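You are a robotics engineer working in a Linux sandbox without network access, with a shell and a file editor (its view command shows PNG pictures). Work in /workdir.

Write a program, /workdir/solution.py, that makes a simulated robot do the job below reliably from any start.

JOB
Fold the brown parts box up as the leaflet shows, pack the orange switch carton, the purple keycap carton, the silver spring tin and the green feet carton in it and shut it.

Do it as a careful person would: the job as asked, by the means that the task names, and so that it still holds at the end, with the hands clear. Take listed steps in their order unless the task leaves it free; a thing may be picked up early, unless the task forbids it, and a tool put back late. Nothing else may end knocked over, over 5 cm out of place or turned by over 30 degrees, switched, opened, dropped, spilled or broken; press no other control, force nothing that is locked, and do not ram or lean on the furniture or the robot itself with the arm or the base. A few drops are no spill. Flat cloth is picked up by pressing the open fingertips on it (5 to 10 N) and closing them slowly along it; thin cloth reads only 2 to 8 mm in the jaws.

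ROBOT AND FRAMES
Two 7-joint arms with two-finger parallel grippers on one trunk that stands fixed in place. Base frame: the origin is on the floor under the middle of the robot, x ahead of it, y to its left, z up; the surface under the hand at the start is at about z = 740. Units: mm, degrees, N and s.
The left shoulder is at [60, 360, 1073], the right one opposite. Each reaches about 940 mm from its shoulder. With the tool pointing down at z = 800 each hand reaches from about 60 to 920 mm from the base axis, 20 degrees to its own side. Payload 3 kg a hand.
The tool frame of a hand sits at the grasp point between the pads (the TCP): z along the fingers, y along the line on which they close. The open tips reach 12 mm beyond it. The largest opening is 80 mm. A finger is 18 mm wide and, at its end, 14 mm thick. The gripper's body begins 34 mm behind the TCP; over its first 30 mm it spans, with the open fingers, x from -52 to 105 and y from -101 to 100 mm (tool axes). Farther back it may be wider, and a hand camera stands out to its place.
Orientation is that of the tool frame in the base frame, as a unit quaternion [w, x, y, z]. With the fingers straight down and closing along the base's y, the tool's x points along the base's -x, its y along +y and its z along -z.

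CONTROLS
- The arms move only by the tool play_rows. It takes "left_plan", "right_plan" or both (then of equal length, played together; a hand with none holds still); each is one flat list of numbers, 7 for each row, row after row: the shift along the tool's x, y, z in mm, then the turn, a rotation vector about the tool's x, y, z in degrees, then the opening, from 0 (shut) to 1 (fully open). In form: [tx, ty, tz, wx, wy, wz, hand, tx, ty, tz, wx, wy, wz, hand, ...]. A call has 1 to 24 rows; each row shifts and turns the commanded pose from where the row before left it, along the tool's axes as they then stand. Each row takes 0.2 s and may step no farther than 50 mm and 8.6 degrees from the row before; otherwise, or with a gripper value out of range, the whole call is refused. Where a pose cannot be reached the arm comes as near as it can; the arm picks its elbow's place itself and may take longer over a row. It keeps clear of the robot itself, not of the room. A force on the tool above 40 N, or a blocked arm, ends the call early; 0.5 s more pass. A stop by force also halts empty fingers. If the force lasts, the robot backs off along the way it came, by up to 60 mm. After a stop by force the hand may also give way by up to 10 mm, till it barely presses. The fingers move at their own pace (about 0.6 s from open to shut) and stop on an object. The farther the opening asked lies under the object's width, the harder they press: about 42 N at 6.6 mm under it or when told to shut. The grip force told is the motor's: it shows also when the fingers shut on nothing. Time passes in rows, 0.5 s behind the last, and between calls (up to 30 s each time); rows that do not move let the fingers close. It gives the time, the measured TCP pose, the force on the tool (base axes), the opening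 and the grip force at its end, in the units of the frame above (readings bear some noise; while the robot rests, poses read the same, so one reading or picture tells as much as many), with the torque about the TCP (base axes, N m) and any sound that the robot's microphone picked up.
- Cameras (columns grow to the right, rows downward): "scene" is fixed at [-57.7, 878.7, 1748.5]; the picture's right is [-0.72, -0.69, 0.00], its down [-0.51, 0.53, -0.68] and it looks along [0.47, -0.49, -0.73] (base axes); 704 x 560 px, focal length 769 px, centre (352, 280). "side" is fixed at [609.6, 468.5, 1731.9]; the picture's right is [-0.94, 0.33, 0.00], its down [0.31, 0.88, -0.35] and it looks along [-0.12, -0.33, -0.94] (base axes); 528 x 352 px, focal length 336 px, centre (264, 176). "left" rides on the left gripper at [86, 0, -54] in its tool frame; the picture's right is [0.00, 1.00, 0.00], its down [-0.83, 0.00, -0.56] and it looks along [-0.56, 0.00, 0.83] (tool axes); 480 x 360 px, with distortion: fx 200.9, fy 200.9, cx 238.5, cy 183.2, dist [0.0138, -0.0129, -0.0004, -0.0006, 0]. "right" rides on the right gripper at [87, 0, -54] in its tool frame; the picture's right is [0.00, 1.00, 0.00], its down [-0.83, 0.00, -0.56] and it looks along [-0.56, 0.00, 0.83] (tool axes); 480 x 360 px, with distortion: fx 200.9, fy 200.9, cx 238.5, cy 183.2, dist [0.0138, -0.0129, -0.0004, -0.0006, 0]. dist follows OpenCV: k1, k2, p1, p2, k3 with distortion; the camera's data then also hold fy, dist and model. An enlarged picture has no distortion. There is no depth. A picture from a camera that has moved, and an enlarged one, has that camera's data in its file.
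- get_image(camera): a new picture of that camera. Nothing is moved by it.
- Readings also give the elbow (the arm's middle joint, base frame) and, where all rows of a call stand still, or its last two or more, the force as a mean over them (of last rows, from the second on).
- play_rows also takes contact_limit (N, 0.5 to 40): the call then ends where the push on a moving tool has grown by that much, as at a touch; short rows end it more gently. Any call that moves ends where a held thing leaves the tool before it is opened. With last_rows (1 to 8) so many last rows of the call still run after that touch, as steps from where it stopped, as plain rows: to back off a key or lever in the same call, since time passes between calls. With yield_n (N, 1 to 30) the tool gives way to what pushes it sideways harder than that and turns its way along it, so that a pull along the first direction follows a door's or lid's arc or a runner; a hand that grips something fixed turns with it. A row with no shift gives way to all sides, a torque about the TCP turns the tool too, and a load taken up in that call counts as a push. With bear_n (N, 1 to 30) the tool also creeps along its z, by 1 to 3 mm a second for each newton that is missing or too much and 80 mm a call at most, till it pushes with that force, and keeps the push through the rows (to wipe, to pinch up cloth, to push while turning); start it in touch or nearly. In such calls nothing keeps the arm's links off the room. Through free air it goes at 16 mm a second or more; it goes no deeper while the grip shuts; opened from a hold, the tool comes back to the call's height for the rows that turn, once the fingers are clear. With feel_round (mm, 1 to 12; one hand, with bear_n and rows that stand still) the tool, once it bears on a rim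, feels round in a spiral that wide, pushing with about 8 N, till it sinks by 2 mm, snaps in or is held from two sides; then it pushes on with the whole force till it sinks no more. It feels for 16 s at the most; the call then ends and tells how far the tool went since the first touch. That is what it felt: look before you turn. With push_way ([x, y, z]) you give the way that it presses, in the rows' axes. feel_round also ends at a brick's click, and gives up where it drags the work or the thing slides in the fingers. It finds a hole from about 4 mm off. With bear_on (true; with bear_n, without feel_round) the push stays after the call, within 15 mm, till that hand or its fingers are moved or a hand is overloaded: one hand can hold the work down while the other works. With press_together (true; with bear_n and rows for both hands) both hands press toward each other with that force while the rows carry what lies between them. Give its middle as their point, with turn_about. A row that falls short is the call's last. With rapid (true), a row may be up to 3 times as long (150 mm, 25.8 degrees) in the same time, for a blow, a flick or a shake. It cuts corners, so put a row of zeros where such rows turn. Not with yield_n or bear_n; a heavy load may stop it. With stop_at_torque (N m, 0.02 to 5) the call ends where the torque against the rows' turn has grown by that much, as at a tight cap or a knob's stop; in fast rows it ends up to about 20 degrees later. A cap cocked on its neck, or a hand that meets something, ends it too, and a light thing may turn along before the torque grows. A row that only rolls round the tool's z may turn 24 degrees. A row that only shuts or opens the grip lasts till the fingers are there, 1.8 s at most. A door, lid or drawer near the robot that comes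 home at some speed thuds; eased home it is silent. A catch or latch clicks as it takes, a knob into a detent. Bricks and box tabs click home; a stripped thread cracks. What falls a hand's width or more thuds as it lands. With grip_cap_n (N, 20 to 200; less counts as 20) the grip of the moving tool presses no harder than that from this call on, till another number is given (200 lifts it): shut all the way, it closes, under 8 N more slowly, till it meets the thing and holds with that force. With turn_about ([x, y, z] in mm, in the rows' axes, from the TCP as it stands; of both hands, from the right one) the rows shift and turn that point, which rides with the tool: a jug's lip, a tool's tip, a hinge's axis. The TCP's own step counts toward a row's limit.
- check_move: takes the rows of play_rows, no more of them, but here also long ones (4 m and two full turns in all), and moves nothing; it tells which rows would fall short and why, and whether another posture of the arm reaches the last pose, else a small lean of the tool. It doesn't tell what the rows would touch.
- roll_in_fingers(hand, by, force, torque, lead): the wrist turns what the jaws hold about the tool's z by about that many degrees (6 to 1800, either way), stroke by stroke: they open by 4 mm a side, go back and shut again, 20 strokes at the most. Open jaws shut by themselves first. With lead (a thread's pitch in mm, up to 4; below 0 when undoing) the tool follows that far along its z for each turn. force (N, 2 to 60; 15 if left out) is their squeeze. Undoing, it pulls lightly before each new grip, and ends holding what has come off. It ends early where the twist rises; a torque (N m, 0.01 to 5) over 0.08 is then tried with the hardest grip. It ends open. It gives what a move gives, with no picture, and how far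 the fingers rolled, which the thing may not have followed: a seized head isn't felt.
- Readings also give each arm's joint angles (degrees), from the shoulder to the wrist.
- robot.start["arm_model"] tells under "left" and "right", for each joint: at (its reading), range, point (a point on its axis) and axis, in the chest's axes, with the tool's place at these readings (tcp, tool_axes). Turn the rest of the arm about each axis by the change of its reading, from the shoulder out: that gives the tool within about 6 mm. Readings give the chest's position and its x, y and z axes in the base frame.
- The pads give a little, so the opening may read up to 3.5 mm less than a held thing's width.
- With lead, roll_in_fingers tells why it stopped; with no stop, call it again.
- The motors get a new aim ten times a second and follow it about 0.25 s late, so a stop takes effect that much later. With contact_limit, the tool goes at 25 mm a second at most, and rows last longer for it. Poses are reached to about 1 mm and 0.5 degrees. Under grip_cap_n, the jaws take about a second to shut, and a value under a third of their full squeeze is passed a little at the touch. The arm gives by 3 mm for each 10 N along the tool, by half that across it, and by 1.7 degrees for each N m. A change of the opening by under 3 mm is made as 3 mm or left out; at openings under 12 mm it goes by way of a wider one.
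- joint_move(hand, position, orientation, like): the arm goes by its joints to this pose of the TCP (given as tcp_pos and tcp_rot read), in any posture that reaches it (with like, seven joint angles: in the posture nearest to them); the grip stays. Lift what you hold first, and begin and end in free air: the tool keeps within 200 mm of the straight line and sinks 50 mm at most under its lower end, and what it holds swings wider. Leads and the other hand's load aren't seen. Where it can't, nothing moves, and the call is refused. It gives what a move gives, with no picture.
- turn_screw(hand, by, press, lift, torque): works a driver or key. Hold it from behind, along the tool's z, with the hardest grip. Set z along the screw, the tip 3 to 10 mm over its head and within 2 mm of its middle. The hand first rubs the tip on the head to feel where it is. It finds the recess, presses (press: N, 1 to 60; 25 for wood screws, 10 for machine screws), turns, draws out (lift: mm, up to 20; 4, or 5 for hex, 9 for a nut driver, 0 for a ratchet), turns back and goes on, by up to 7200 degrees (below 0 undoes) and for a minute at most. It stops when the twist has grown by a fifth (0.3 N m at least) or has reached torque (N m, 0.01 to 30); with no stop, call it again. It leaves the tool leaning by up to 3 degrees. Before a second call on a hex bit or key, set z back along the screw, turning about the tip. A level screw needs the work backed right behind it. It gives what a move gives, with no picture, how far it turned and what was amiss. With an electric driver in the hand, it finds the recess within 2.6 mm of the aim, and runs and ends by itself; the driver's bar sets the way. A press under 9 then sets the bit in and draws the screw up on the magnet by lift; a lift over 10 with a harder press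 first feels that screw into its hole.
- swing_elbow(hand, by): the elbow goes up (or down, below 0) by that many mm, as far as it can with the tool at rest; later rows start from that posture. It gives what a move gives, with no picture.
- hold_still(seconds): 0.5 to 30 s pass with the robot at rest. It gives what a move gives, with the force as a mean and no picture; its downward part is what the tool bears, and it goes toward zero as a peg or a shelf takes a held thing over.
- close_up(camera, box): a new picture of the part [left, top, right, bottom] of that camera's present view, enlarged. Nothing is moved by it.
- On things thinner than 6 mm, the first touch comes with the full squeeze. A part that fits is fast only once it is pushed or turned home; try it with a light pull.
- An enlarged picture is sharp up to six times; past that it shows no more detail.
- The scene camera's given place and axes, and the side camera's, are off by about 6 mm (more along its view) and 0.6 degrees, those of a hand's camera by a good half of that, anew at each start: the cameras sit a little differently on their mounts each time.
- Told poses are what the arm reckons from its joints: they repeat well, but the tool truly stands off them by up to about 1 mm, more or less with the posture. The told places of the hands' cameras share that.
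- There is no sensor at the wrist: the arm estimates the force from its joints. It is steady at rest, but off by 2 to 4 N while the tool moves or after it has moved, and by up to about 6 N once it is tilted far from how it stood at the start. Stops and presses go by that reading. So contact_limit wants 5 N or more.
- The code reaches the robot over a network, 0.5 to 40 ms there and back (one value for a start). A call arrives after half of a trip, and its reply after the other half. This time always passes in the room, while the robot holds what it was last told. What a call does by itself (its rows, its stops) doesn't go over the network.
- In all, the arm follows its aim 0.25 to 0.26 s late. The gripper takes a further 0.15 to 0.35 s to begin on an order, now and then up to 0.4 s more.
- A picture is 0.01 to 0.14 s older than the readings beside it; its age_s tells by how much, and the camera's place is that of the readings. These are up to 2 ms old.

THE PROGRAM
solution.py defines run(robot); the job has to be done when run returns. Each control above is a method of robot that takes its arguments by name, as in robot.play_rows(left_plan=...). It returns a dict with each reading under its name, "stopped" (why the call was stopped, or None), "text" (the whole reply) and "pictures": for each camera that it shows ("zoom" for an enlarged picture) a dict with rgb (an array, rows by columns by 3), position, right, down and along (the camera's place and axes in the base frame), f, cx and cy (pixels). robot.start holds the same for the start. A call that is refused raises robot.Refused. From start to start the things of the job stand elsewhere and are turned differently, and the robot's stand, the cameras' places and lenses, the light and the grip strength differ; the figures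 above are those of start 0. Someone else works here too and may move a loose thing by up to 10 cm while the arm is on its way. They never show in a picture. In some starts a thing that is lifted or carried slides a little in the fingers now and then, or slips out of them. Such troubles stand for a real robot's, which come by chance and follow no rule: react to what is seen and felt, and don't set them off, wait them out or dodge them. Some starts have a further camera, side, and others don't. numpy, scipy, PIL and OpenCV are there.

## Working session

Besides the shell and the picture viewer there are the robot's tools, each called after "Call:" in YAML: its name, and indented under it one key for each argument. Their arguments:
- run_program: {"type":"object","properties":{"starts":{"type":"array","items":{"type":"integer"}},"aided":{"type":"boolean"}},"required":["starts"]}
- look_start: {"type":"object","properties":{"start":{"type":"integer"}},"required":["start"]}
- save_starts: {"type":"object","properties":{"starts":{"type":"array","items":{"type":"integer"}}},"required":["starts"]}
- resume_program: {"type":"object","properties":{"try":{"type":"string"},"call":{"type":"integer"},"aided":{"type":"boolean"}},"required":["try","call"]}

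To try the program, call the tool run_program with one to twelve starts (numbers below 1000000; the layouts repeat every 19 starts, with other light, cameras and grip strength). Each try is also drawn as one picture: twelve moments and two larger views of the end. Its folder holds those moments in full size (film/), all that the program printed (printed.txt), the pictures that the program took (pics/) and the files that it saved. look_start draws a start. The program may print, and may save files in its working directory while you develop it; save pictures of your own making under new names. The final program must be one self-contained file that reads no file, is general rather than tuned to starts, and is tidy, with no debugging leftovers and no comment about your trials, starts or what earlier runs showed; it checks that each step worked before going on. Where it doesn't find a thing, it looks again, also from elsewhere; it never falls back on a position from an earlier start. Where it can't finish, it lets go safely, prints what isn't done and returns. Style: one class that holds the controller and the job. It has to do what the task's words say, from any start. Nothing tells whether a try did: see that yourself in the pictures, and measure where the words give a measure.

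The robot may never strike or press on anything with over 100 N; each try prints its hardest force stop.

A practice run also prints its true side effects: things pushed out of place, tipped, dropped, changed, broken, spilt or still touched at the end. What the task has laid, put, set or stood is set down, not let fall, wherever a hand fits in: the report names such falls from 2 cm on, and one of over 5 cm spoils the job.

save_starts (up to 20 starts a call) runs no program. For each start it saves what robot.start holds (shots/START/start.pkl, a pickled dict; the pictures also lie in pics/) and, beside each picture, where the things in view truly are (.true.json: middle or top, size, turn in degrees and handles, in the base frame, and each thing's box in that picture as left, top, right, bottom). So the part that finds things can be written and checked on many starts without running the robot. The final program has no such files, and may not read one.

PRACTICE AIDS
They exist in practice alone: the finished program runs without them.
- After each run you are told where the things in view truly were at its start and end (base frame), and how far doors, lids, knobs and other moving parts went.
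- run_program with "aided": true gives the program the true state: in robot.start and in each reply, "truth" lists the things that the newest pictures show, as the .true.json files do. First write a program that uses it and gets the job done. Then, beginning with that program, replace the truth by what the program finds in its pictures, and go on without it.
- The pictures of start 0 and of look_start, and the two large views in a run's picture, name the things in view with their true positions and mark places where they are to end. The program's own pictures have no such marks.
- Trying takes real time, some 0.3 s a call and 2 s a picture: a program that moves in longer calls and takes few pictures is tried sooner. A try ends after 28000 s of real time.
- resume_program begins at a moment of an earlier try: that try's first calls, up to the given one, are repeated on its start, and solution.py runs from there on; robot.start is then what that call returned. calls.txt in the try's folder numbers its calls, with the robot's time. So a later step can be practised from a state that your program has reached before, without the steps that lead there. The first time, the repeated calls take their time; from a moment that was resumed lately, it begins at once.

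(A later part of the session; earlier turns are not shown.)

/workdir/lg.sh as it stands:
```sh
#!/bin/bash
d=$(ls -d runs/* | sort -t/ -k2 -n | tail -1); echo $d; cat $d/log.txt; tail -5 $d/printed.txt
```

Call:
resume_program:
  try: "057_start4"
  call: 356
  aided: true

```text
start 4: the program ran to its end; ended at 776 s after 51 calls; force stops 0; side effects: none; picture: runs/059_start4/film.png
truly, at the start (base frame, mm): brown parts box middle [554.0, 134.0, 741.0], turned -78.0 degrees; orange switch carton middle [437.0, -211.0, 754.0], turned 50.0 degrees; brown parts box inside top [556.0, 134.0, 743.0], turned -78.0 degrees; purple keycap carton middle [558.0, -193.0, 753.0], turned 43.0 degrees; silver spring tin middle [490.0, -266.0, 753.0], turned 47.0 degrees; green feet carton middle [505.0, -137.0, 753.0], turned 53.0 degrees; teal t-shirt middle [529.0, -536.0, 786.0], its own corners (two of the hem, then the upper outer ends) [[627.0, -579.0, 742.0], [595.0, -560.0, 741.0], [626.0, -496.0, 770.0], [625.0, -510.0, 744.0]], the middle of its top edge [470.0, -515.0, 819.0], 12% lying open; brown parts box left back ear middle [614.0, 270.0, 741.0], turned to 0.0 degrees (shut 90.0, open 0.0); brown parts box left lid wing middle [699.0, 276.0, 741.0], turned to 0.0 degrees (shut 90.0, open 0.0); brown parts box back wall middle [639.0, 151.0, 741.0], turned to -0.0 degrees (shut 90.0, open 0.0); brown parts box lid middle [718.0, 167.0, 741.0], turned to -0.0 degrees (shut 90.0, open 0.0); blue order tray middle [496.0, -204.0, 746.0], turned 47.0 degrees; brown parts box left side middle [530.0, 253.0, 741.0], turned to 0.0 degrees (shut 90.0, open 0.0); brown parts box lid flap middle [793.0, 183.0, 741.0], turned to 0.0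 degrees (shut 90.0, open 0.0); brown parts box right lid wing middle [743.0, 60.0, 741.0], turned to 0.0 degrees (shut 90.0, open 0.0); brown parts box right back ear middle [663.0, 33.0, 741.0], turned to 0.0 degrees (shut 90.0, open 0.0)
truly, at the end (base frame, mm): brown parts box middle [498.0, 149.0, 741.0], turned -25.0 degrees; orange switch carton middle [508.0, 171.0, 753.0], turned -25.0 degrees; brown parts box inside top [498.0, 150.0, 743.0], turned -25.0 degrees; purple keycap carton middle [487.0, 128.0, 752.0], turned -25.0 degrees; silver spring tin middle [552.0, 120.0, 752.0], turned 156.0 degrees; green feet carton middle [438.0, 175.0, 752.0], turned -114.0 degrees; blue order tray middle [496.0, -204.0, 746.0], turned 47.0 degrees; yellow duster middle [643.0, 707.0, 767.0], its own corners [[660.0, 665.0, 745.0], [758.0, 703.0, 745.0], [683.0, 642.0, 745.0], [529.0, 713.0, 741.0]], 25% lying open; brown parts box wall top middle [473.0, 95.0, 791.0], turned to 75.4 degrees (shut 90.0, open 0.0); blue cloth basket middle [680.0, 710.0, 757.0], turned -90.0 degrees; brown parts box front wall middle [472.0, 92.0, 766.0], turned to 89.6 degrees (shut 90.0, open 0.0); brown parts box inner wall middle [475.0, 99.0, 768.0], turned to 103.5 degrees (shut 90.0, open 0.0); brown parts box left front ear middle [412.0, 124.0, 767.0], turned to 89.6 degrees (shut 90.0, open 0.0); brown parts box left lid wing middle [438.0, 241.0, 832.0], turned to 89.4 degrees (shut 90.0, open 0.0); teal t-shirt middle [529.0, -536.0, 786.0], its own corners (two of the hem, then the upper outer ends) [[627.0, -579.0, 742.0], [595.0, -560.0, 741.0], [626.0, -496.0, 770.0], [625.0, -510.0, 744.0]], the middle of its top edge [470.0, -515.0, 819.0], 12% lying open; brown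 parts box right side middle [586.0, 108.0, 766.0], turned to 89.0 degrees (shut 90.0, open 0.0)
truly, parts that move: brown parts box left back ear turns from 90 (shut) to 0 (open) degrees: 0 at the start, 0 to 90.1 on the way, 86.3 at the end; brown parts box left lid wing turns from 90 (shut) to 0 (open) degrees: 0 at the start, 0 to 89.7 on the way, 89.4 at the end; brown parts box back wall turns from 90 (shut) to 0 (open) degrees: -0 at the start, -0 to 90.5 on the way, 51.4 at the end; brown parts box lid turns from 90 (shut) to 0 (open) degrees: -0 at the start, -0 to 90.3 on the way, 54.1 at the end; brown parts box left side turns from 90 (shut) to 0 (open) degrees: 0 at the start, 0 to 89 on the way, 89 at the end; brown parts box lid flap turns from 90 (shut) to 0 (open) degrees: 0 at the start, 0 to 90.8 on the way, 24.3 at the end; brown parts box right lid wing turns from 90 (shut) to 0 (open) degrees: 0 at the start, 0 to 90.3 on the way, 90 at the end; brown parts box right back ear turns from 90 (shut) to 0 (open) degrees: 0 at the start, 0 to 90.1 on the way, 86.3 at the end
```

```bash
cd /workdir; ./lg.sh | cut -c1-110; ls runs/059_start4/pics | grep zoom.png | tail -3
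```

```text
runs/059_start4
#5 press r p [562.1  55.4 807. ] err [0.7 1.  7.3] 1.3 loc [ 97.2 -59.1  67. ] Fl [-3.5  1.4 17.3] w 80.0 q [ 
#10 under l p [576.7 354.7 766.3] err [-0.7  1.1  0. ] 0.2 loc [-16.1 218.4  26.3] Fl [-0.5 -0.6 -0.6] w 31.6 
#11 under ANG [499.0, 150.0, 741.0] -25.0 0 bw=11 llw=90 lid=7 lf=60 rlw=90
#13 [30 10 92 50] ANG [499.0, 150.0, 742.0] -25.0 0 bw=29 llw=90 lid=12 lf=60 rlw=90
#15 [55 14 92 55] ANG [499.0, 150.0, 743.0] -25.0 1 bw=52 llw=90 lid=17 lf=60 rlw=90
#17 [78 16 80 55] ANG [499.0, 150.0, 742.0] -25.0 0 bw=78 llw=90 lid=17 lf=60 rlw=90
#19 [88 24 62 55] ANG [499.0, 150.0, 742.0] -25.0 1 bw=90 llw=90 lid=20 lf=60 rlw=90
#21 [89 40 55 55] ANG [499.0, 150.0, 741.0] -25.0 0 bw=90 llw=90 lid=37 lf=60 rlw=90
#23 [89 52 55 55] ANG [499.0, 150.0, 741.0] -25.0 0 bw=90 llw=90 lid=50 lf=60 rlw=90
#25 left ANG [499.0, 150.0, 741.0] -25.0 0 bw=90 llw=90 lid=51 lf=60 rlw=90
#26  l p [499.4 186.5 823.3] err [0.3 0.9 0.2] 0.2 loc [-15.1  33.2  83.3] Fl [-3.3 -0.8  3.4] w 31.6 q [  4  
#27 60 ANG [498.0, 149.0, 741.0] -25.0 0 bw=90 llw=90 lid=61 lf=60
#29 pushed r p [516.1  78.9 827.9] err [-0.2 -1.7 -0.9] 0.3 loc [ 45.5 -57.2  87.9] Fl [-4.7 -2.5  0.5] w 80.0
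#30 pushed ANG [499.0, 151.0, 741.0] -25.0 0 bw=85 llw=90 lid=71 lf=91 rlw=90
#32 pushed ANG [499.0, 151.0, 741.0] -25.0 0 bw=85 llw=90 lid=71 lf=91 rlw=90
#33 in r p [512.2  71.6 811.1] err [-0.4 -1.   2. ] 0.9 loc [ 45.1 -65.5  71.1] Fl [-4.2 -1.7  7.5] w 80.0 q [
#33 in l p [499.1 185.4 820.9] err [1.9 3.8 4.2] 0.3 loc [-14.9  32.1  80.9] Fl [-4.5  5.8 11.8] w 31.6 q [  4
#33 OFF l p [499.1 185.4 820.9] err [1.9 3.8 4.2] 0.3 loc [-14.9  32.1  80.9] Fl [-4.5  5.8 11.8] w 31.6 q [  
#34 in ANG [500.0, 152.0, 741.0] -25.0 0 bw=86 llw=90 lid=74 lf=82 rlw=90
#35  l p [498.6 184.2 821. ] err [2.4 4.8 7.3] 0.3 loc [-14.8  30.8  81. ] Fl [-5.7  4.6 21.8] w 31.6 q [  7  
#35 OFF l p [498.6 184.2 821. ] err [2.4 4.8 7.3] 0.3 loc [-14.8  30.8  81. ] Fl [-5.7  4.6 21.8] w 31.6 q [  
#36 76 ANG [500.0, 152.0, 741.0] -25.0 0 bw=85 llw=90 lid=74 lf=82 rlw=90
#38 off ANG [500.0, 152.0, 741.0] -25.0 0 bw=88 llw=90 lid=82 lf=58 rlw=90
#39 shut l p [495.6 177.3 809.9] err [1.4 2.  6.4] 0.2 loc [-14.6  23.3  69.9] Fl [-7.8 -2.2 17.6] w 31.6 q [ 
#40 shut ANG [500.0, 152.0, 741.0] -25.0 0 bw=87 llw=90 lid=89 lf=26 rlw=90
#41 press l p [496.  177.3 808.8] err [1.7 2.  9.3] 0.2 loc [-14.3  23.5  68.8] Fl [-9.1 -5.5 27.9] w 31.6 q [
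#43 pressed ANG [501.0, 152.0, 741.0] -25.0 0 bw=87 llw=89 lid=90 lf=5 rlw=90
#45 off ANG [499.0, 151.0, 741.0] -25.0 0 bw=87 llw=89 lid=78 lf=24 rlw=90
#50 end ANG [498.0, 149.0, 741.0] -25.0 0 llw=89 lid=54 lf=24
#51 end ANG [498.0, 149.0, 741.0] -25.0 0 llw=89
418_zoom.png
450_zoom.png
468_zoom.png
```

```bash
cd /workdir && ls && cat b.sh lg.sh && wc -l dev/*.py | tail -50
```

```text
b.sh
dev
dry.py
geo.py
lg.sh
pics
runs
shots
solution.py
start0
tmp
tools_montage.py
topview.py
v_tmp.py
#!/bin/bash
cat dev/kin.py dev/lib.py dev/prims.py dev/prims2.py dev/prims3.py "$@" > solution.py
#!/bin/bash
d=$(ls -d runs/* | sort -t/ -k2 -n | tail -1); echo $d; cat $d/log.txt; tail -5 $d/printed.txt
   32 dev/e1.py
    7 dev/e10.py
   16 dev/e11.py
   14 dev/e12.py
   16 dev/e13.py
   20 dev/e14.py
   13 dev/e15.py
    7 dev/e16.py
    7 dev/e17.py
    3 dev/e18.py
   11 dev/e19.py
   13 dev/e2.py
    5 dev/e20.py
   15 dev/e21.py
    7 dev/e22.py
   13 dev/e23.py
   16 dev/e24.py
   12 dev/e25.py
    6 dev/e26.py
   18 dev/e27.py
   18 dev/e28.py
   12 dev/e29.py
   19 dev/e3.py
   19 dev/e30.py
   14 dev/e31.py
   15 dev/e32.py
   22 dev/e33.py
   25 dev/e4.py
   25 dev/e5.py
   13 dev/e6.py
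    8 dev/e7.py
   15 dev/e8.py
   13 dev/e9.py
   48 dev/kin.py
  104 dev/lib.py
   68 dev/prims.py
   63 dev/prims2.py
  140 dev/prims3.py
  892 total
```

```bash
cd /workdir && cat dev/kin.py dev/lib.py dev/prims.py
```

```text
import numpy as np
from scipy.spatial.transform import Rotation as Rot
from scipy.spatial import cKDTree
class Arm:
    def __init__(s,m,chest=(0,0,1073)):
        s.at=np.array(m['at']);s.rng=np.array(m['range']);s.P=np.array(m['point'])+chest;s.A=np.array(m['axis']);s.A/=np.linalg.norm(s.A,axis=1)[:,None]
        s.tcp=np.array(m['tcp'])+chest;u,_,v=np.linalg.svd(np.array(m['tool_axes']).T);s.R=u@v
    def fk(s,q):
        R=np.eye(3);t=np.zeros(3);P=[];A=[]
        Rs=Rot.from_rotvec(s.A*np.radians(np.array(q)-s.at)[:,None]).as_matrix()
        for i in range(7):
            P.append(R@s.P[i]+t);A.append(R@s.A[i])
            t=t+R@(s.P[i]-Rs[i]@s.P[i]);R=R@Rs[i]
        return R@s.tcp+t,R@s.R,np.array(P),np.array(A)
    def ik(s,p,R,q,n=60):
        q=np.array(q,float)
        for k in range(n):
            t,Q,P,A=s.fk(q);e=np.r_[(p-t)/300,Rot.from_matrix(R@Q.T).as_rotvec()]
            if np.abs(e).max()<2e-4: break
            J=np.c_[np.cross(A,t-P)/300,A].T
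            m=np.minimum(q-s.rng[:,0],s.rng[:,1]-q);W=np.clip(m/15,.02,1)
            dq=W*(J.T@np.linalg.solve((J*W)@J.T+1e-4*np.eye(6),e))
            dq*=min(1,.2/np.abs(dq).max());q=np.clip(q+np.degrees(dq),s.rng[:,0],s.rng[:,1])
        return q,np.abs(e).max()*300
def boxpts(lo,hi,d=8):
    g=[np.linspace(a,b,max(2,int((b-a)/d)+2)) for a,b in zip(lo,hi)]
    G=np.stack(np.meshgrid(*g,indexing='ij'),-1).reshape(-1,3)
    return G[((G==lo)|(G==hi)).any(1)]
def cyl(r,z0,z1,d=10):
    a=np.linspace(0,2*np.pi,int(6.3*r/d),endpoint=False)
    return np.array([(r*np.cos(t),r*np.sin(t),z) for t in a for z in np.linspace(z0,z1,int((z1-z0)/d)+2)])
BODY=np.vstack([boxpts((-18,-94,-44),(18,94,-34)),boxpts((-21,-101,-112),(21,101,-42)),boxpts((-52,-16,-80),(-21,16,-44)),
  boxpts((-12,-12,-12),(12,12,12))@Rot.from_euler('y',-34,degrees=True).as_matrix().T+(89,0,-61),boxpts((21,-5,-88),(80,5,-68)),
  cyl(32,-110,-85),cyl(45,-265,-108),boxpts((-28,30,-148),(28,88,-108))])
def handpts(o):
    f=np.vstack([boxpts((-8.7,0,-5.5),(8.7,13.5,12),5),boxpts((-10.5,0,-34),(10.5,25,-22),6),boxpts((-9.5,0,-22),(9.5,19,-5.5),6)])+(0,40*o,0)
    return np.vstack([f,f*(1,-1,1),BODY])
def spheres(arm,q,o):
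    t,R,P,A=arm.fk(q)
    H=handpts(o)@R.T+t
    w=P[5];f=t-207*R[:,2];e=P[3]
    e2=w+(A[4]*((e-w)@A[4]))
    C=[(w+(f-w)*k,52) for k in(0,.5,1)]+[(w+A[5]*k,50) for k in(-45,45)]+[(w+(e2-w)*k,68) for k in np.linspace(.1,1,10)]+[(e,85)]+[(e+(P[0]-e)*k,75) for k in np.linspace(0,1,6)]
    return H,np.array([c for c,r in C]),np.array([r for c,r in C])
def gap(a,b):
    Ha,Ca,ra=a;Hb,Cb,rb=b;ta,tb=cKDTree(Ha),cKDTree(Hb)
    return min(ta.query(Hb,distance_upper_bound=200)[0].min(),(ta.query(Cb)[0]-rb).min(),(tb.query(Ca)[0]-ra).min(),(np.linalg.norm(Ca[:,None]-Cb,axis=2)-ra[:,None]-rb).min())
ARM={'left': {'at': [8.84, 12.05, 4.58, 106.19, -1.08, 61.79, 13.89], 'range': [[-164.0, 164.0], [-99.0, 99.0], [-164.0, 164.0], [6.0, 174.0], [-164.0, 164.0], [-33.0, 179.0], [-209.0, 119.0]], 'point': [[60.0, 360.0, 0.0], [60.0, 360.0, 0.0], [125.2, 349.9, 309.0], [203.6, 331.0, 291.9], [570.5, 242.3, 183.1], [570.5, 242.3, 183.1], [655.9, 221.2, 76.1]], 'axis': [[0.0, 0.0, -1.0], [0.1538, 0.9881, 0.0], [-0.2063, 0.0321, -0.978], [0.2304, 0.973, -0.0167], [-0.8558, 0.2107, 0.4725], [0.239, 0.971, -0.0001], [-0.0002, 0.0001, 1.0]], 'slides': [False, False, False, False, False, False, False], 'tcp': [656.0, 221.2, -23.9], 'tool_axes': [[-1.0, -0.001, -0.0002], [-0.001, 1.0, -0.0001], [0.0002, -0.0001, -1.0]]}, 'right': {'at': [-1.28, 2.49, 0.05, 126.99, -0.03, 50.49, -1.23], 'range': [[-164.0, 164.0], [-99.0, 99.0], [-164.0, 164.0], [6.0, 174.0], [-164.0, 164.0], [-33.0, 179.0], [-209.0, 119.0]], 'point': [[60.0, -360.0, 0.0], [60.0, -360.0, 0.0], [73.8, -360.3, 315.7], [156.2, -362.1, 312.1], [504.9, -369.5, 131.6], [504.9, -369.5, 131.6], [592.9, -371.4, 24.6]], 'axis': [[0.0, 0.0, 1.0], [0.0223, 0.9998, 0.0], [0.0435, -0.001, 0.9991], [0.0214, 0.9998, 0.0], [0.7716, -0.0165, -0.6359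], [0.0211, 0.9998, -0.0003], [0.0005, -0.0003, -1.0]], 'slides': [False, False, False, False, False, False, False], 'tcp': [593.0, -371.4, -75.4], 'tool_axes': [[-1.0, -0.0005, -0.0005], [-0.0005, 1.0, -0.0003], [0.0005, -0.0003, -1.0]]}}
import numpy as np, cv2, json
from scipy.spatial.transform import Rotation as Rot, Slerp
np.set_printoptions(precision=1,suppress=True,linewidth=200)
import builtins
LOG=open('log.txt','w')
def print(*a,**k): builtins.print(*a,file=LOG,flush=True)
def V(*a): return np.array(a,float)
def unit(v): v=np.asarray(v,float); return v/np.linalg.norm(v)
def rot(axis,deg): return Rot.from_rotvec(unit(axis)*np.radians(deg)).as_matrix()
X,Y,Z=np.eye(3)
DOWN=np.diag([-1.,1,-1])
def q2m(q): return Rot.from_quat([q[1],q[2],q[3],q[0]]).as_matrix()
def m2q(R): x,y,z,w=Rot.from_matrix(R).as_quat(); return [float(w),float(x),float(y),float(z)]
def tool(cam_az,lean_az=0,lean=0):
    """camera side (tool x) towards azimuth cam_az; the body leans by `lean` towards azimuth lean_az"""
    R=rot(Z,cam_az-180)@DOWN
    return rot(rot(Z,lean_az)@Y,lean)@R
class Dev:
    def __init__(s,robot):
        s.r=robot; s.last=robot.start; s.cmd={}; s.open={}
        for h in('left','right'): s.sync(h); s.open[h]=min(1,max(0,s.last[h+'_gripper_width']/80))
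        s.c=None; s.n=0; s.loose=False; s.only=()
    def meas(s,h): return np.array(s.last[h+'_tcp_pos'],float),q2m(s.last[h+'_tcp_rot'])
    def sync(s,h): s.cmd[h]=s.meas(h)
    def force(s,h): return np.array(s.last[h+'_wrist_force'])
    def call(s,name,**k):
        r=getattr(s.r,name)(**k); s.n+=1
        s.last={**s.last,**r}; return r
    def dense(s,h,way,step=40,turn=7):
        p,R=s.cmd[h]; o=s.open[h]; out=[]
        for w in way:
            q,Q=np.array(w[0],float),w[1]; o=w[2] if len(w)>2 and w[2] is not None else o
            rv=Rot.from_matrix(R.T@Q).as_rotvec()
            n=max(1,int(np.ceil(max(np.linalg.norm(q-p)/step,np.degrees(np.linalg.norm(rv))/turn)-1e-6)))
            for i in range(1,n+1): out.append((p+(q-p)*i/n,R@Rot.from_rotvec(rv*i/n).as_matrix(),o))
            p,R=q,Q
        return out
    def rows(s,h,poses):
        p,R=s.cmd[h]; out=[]
        for q,Q,o in poses:
            out+=[*(R.T@(q-p)),*np.degrees(Rot.from_matrix(R.T@Q).as_rotvec()),o]; p,R=q,Q
        return [round(float(v),4) for v in out]
    def play(s,ways,step=40,turn=7,say=None,**k):
        D={h:s.dense(h,w,step,turn) for h,w in ways.items()}
        n=max(map(len,D.values()))
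        for h in D: D[h]+= [D[h][-1]]*(n-len(D[h]))
        i=0
        while i<n:
            r=s.call('play_rows',**{h+'_plan':s.rows(h,D[h][i:i+24]) for h in D},**k)
            for h in D:
                e=D[h][i:i+24][-1]; s.cmd[h]=e[:2]; s.open[h]=e[2]
            for key in r:
                if 'out of reach' in key: print('   SHORT',key[:5],r[key]); raise RuntimeError('short')
            if r['stopped'] and 'left the tool' in r['stopped'] and s.loose:
                print('   (left tool)',r['stopped'][:20])
                for h in D: s.sync(h)
                i+=int(r['stopped'].split()[3]); continue
            i+=24
            if r['stopped'] or 'bear_n' in k or 'yield_n' in k:
                if r['stopped']: print('   STOP',r['stopped'][:110])
                for h in D: s.sync(h)
                if r['stopped']: raise RuntimeError('stopped')
        if say is not None:
            for h in D: s.say(h,say)
            extra=[l for l in r['text'].split('\n') if not l.startswith(('time','left_','right_','chest','left joints','right joints','stop'))]
            if extra: print('   ',extra)
        return r
    def go(s,h,p=None,R=None,o=None,**k):
        return s.play({h:[(s.cmd[h][0] if p is None else p,s.cmd[h][1] if R is None else R,o)]},**k)
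    def jm(s,h,p,R,like=None):
        k={} if like is None else {'like':[float(v) for v in like]}
        r=s.call('joint_move',hand=h,position=[float(v) for v in p],orientation=m2q(R),**k); s.sync(h); return r
    def say(s,h,t=''):
        p,R=s.meas(h); e=np.degrees(np.linalg.norm(Rot.from_matrix(R.T@s.cmd[h][1]).as_rotvec()))
        loc=f' loc {s.B.T@(p-s.c)} Fl {s.B.T@s.force(h)}' if s.c is not None else f' F {s.force(h)}'
        print(f"#{s.n} {t} {h[0]} p {p} err {p-s.cmd[h][0]} {e:.1f}{loc} w {s.last[h+'_gripper_width']} q {np.round(s.last[h+'_joint angles']).astype(int)}")
    def truth(s,r=None):
        return {t['name'].replace('brown parts box ','') or 'lost':t for t in (r or s.last).get('truth',[])}
    def box_from_truth(s):
        b=s.truth()['brown parts box']; s.c=V(*b['centre'][:2],740); s.yaw=b['yaw']; s.B=rot(Z,b['yaw'])
    def W(s,*p): return s.c+s.B@np.array(p,float).ravel()
    def angles(s,t=''):
        T=s.truth(); b=T.get('brown parts box',{})
        print(f'#{s.n} {t} ANG',b.get('centre'),b.get('yaw'),b.get('tilt'),' '.join(f"{''.join(w[0] for w in k.split()) if ' ' in k else k}={v['now']:.0f}" for k,v in sorted(T.items()) if 'now' in v and (not s.only or any(o in k for o in s.only))))
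    def snap(s,t='',cam='scene',at=None,size=200):
        if at is None: at=s.W(0,0,30)
        c=s.r.start['pictures'].get(cam) if s.r.start.get('pictures') else None
        if c is None or cam in('left','right'):
            if not hasattr(s,'cams'): s.cams={}
            if cam not in s.cams or cam in('left','right'): s.cams[cam]=s.call('get_image',camera=cam)['pictures'][cam]
            c=s.cams[cam]
        d=at-c['position']; z=d@c['along']; u=d@c['right']/z*c['f']+c['cx']; v=d@c['down']/z*c['f']+c['cy']; w=size/z*c['f']
        H,Wd=c['rgb'].shape[:2]
        r=s.call('close_up',camera=cam,box=[int(max(0,u-w)),int(max(0,v-w*H/Wd)),int(min(Wd,u+w)),int(min(H,v+w*H/Wd))])
        s.angles(t); return r
    def T(s,cam_az,lean_az=0,lean=0): return s.B@tool(cam_az,lean_az,lean)
    def tip(s,h,p,R,off=(0,0,12),o=None): return (s.W(p)-R@np.array(off,float),R,o)
    def still(s,h,n=2,say=None): return s.play({h:[s.cmd[h]]*n},say=say)
    def press(s,h,p,R,o=0,depth=6,z=3):
        """put the lowest fingertip corner on the card at p and press"""
        low=max(-(R@V(x,y,12))[2] for x in(-8.5,8.5) for y in(-13.5-40*o,13.5+40*o))
        q=s.W(p[0],p[1],0)-R@V(0,0,12); q[2]=740+z+low
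        s.play({h:[(q+70*Z,R,o),(q+4*Z,R,o)]})
        s.go(h,q-0.5*Z,step=1); s.go(h,q-depth*Z,step=2,say='pressed')
def dirv(az): return V(np.cos(np.radians(az)),np.sin(np.radians(az)),0)
TIPS=np.array([(x,y,11.6) for x in(-8.5,8.5) for y in(-13,13)])
class P(Dev):
    def __init__(s,robot):
        super().__init__(robot); s.arms={h:Arm(ARM[h]) for h in ARM}; s.mingap=999
    def call(s,name,**k):
        r=super().call(name,**k)
        if r.get('heard'): print(f'   #{s.n} HEARD',r['heard'])
        if getattr(s,'verbose',0): print(r['text']); s.verbose-=1
        if name in('play_rows','joint_move'):
            H=[handpts(s.open[h])@s.meas(h)[1].T+s.meas(h)[0] for h in('left','right')]
            g=cKDTree(H[0]).query(H[1],distance_upper_bound=50)[0].min()
            if g<12: print(f'   #{s.n} GAP {g:.0f}')
        return r
    def play(s,ways,**k):
        r=super().play(ways,**k)
        for h in ways:
            p,R=s.meas(h); e=np.degrees(np.linalg.norm(Rot.from_matrix(R.T@s.cmd[h][1]).as_rotvec())); dp=p-s.cmd[h][0]
            if e>2 or np.linalg.norm(dp[:2])>4 or not -4<dp[2]<14: s.say(h,'OFF')
        return r
    def see(s,t='',cam='scene',size=170,at=(0,0,20),update=True):
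        s.snap(t,cam,s.W(at),size)
        if update and 'brown parts box' in s.truth():
            b=s.truth()['brown parts box']
            if np.hypot(*(V(*b['centre'][:2])-s.c[:2]))>1.4 or abs(b['yaw']-s.yaw)>.6: s.box_from_truth()
    def rise(s,h,z=88):
        p,R=s.cmd[h]; s.play({h:[(V(p[0],p[1],max(p[2],740+z)),R)]})
    def park(s,h):
        s.rise(h); sg=1 if h=='left' else -1
        s.play({h:[(V(500,s.c[1]+sg*300,930),s.cmd[h][1])]})
    def over(s,h,pose,z=88):
        s.rise(h,z); s.play({h:[(V(pose[0][0],pose[0][1],740+z),pose[1],pose[2])]})
    def hold(s,h,p,R,o=0,depth=9):
        low=max(-(R@V(x,y,12))[2] for x in(-8.5,8.5) for y in(-13.5-40*o,13.5+40*o))
        q=s.W(p[0],p[1],0)-R@V(0,0,12); q[2]=743+low
        s.over(h,(q,R,o)); s.go(h,q+4*Z); s.go(h,q-0.5*Z,step=1); s.go(h,q-depth*Z,step=2,say='hold')
    def drag(s,h,c,yaw,at=(0,30),cam=270):
        s.hold(h,at,s.T(cam),1,depth=7); p,R=s.cmd[h]; l=s.B.T@(p-s.c); Rl=s.B.T@R
        s.c=V(*c,740); s.yaw=yaw; s.B=rot(Z,yaw)
        s.go(h,s.W(l),s.B@Rl,step=10,turn=3); s.go(h,s.cmd[h][0]+12*Z,step=3); s.rise(h)
    def lift(s,h,hinge,az,L,cam,top=70,pre=3.5,o=1):
        R=s.T(cam,az,3); u=dirv(az); sg=np.sign((s.B.T@R)[:,1]@u); c=(0,40*o*sg,11.4); H=V(*hinge,1.5)
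        def at(x,z): return s.tip(h,H+u*x+(z-1.5)*Z,R,c,o)
        def arc(r,a): return at(r*np.cos(np.radians(a)),1.5+r*np.sin(np.radians(a)))
        s.over(h,at(L+7,0)); s.play({h:[at(L+7,4)]}); s.play({h:[at(L+7,-.3),at(L-pre,.3)]},step=1)
        s.play({h:[arc(L-pre,b) for b in range(2,41,3)]+[arc(L-pre-(b-40)/6,b) for b in range(43,top+1,3)]},step=3)
        s.play({h:[at(L+10,L)]},step=8)
    def crease_pose(s,h,hinge,az,r,a,R):
        u=dirv(az); t=u*np.cos(np.radians(a))+Z*np.sin(np.radians(a)); n=u*np.sin(np.radians(a))-Z*np.cos(np.radians(a))
        C=TIPS@(s.B.T@R).T; m=C.mean(0)
        return (s.W(V(*hinge,1.5)+t*r+n*(1.5-((C-m)@n).min())-m),R,0)
    def crease(s,h,hinge,az,r,peak,cam,lean=25,start=35):
        R=s.T(cam,az,lean); f=lambda a,r=r: s.crease_pose(h,hinge,az,r,a,R)
        e=f(start); e0=(e[0]+s.B@dirv(az)*25,R,0)
        s.over(h,e0); s.play({h:[e0]})
        s.play({h:[e]+[f(a) for a in np.linspace(start,peak,int((peak-start)/6))]},step=5)
        s.snap(f'peak {peak}',at=s.W(*hinge,20),size=150)
        s.play({h:[f(a) for a in np.linspace(peak,70,12)]},step=6); s.rise(h)
    def ear_pose(s,h,sx,sy,a,R,r=42,z=22):
        t=V(-sx*np.sin(np.radians(a)),sy*np.cos(np.radians(a)),0); n=V(sx*np.cos(np.radians(a)),sy*np.sin(np.radians(a)),0)
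        C=TIPS@(s.B.T@R).T; m=C.mean(0)
        return (s.W(V(sx*96.5,sy*58,z)+t*r+n*(1.5-((C-m)@n).min())-m),R,0)
    def ear(s,h,sx,sy,peak,R,**k):
        f=lambda a: s.ear_pose(h,sx,sy,a,R,**k)
        s.over(h,f(-20)); s.play({h:[f(-20)]})
        s.play({h:[f(a) for a in np.linspace(-20,peak,30)]},step=6)
        s.snap(f'peak {peak}',at=s.W(sx*80,sy*50,20),size=150)
        s.play({h:[f(a) for a in np.linspace(peak,70,12)]},step=8); s.rise(h)
```

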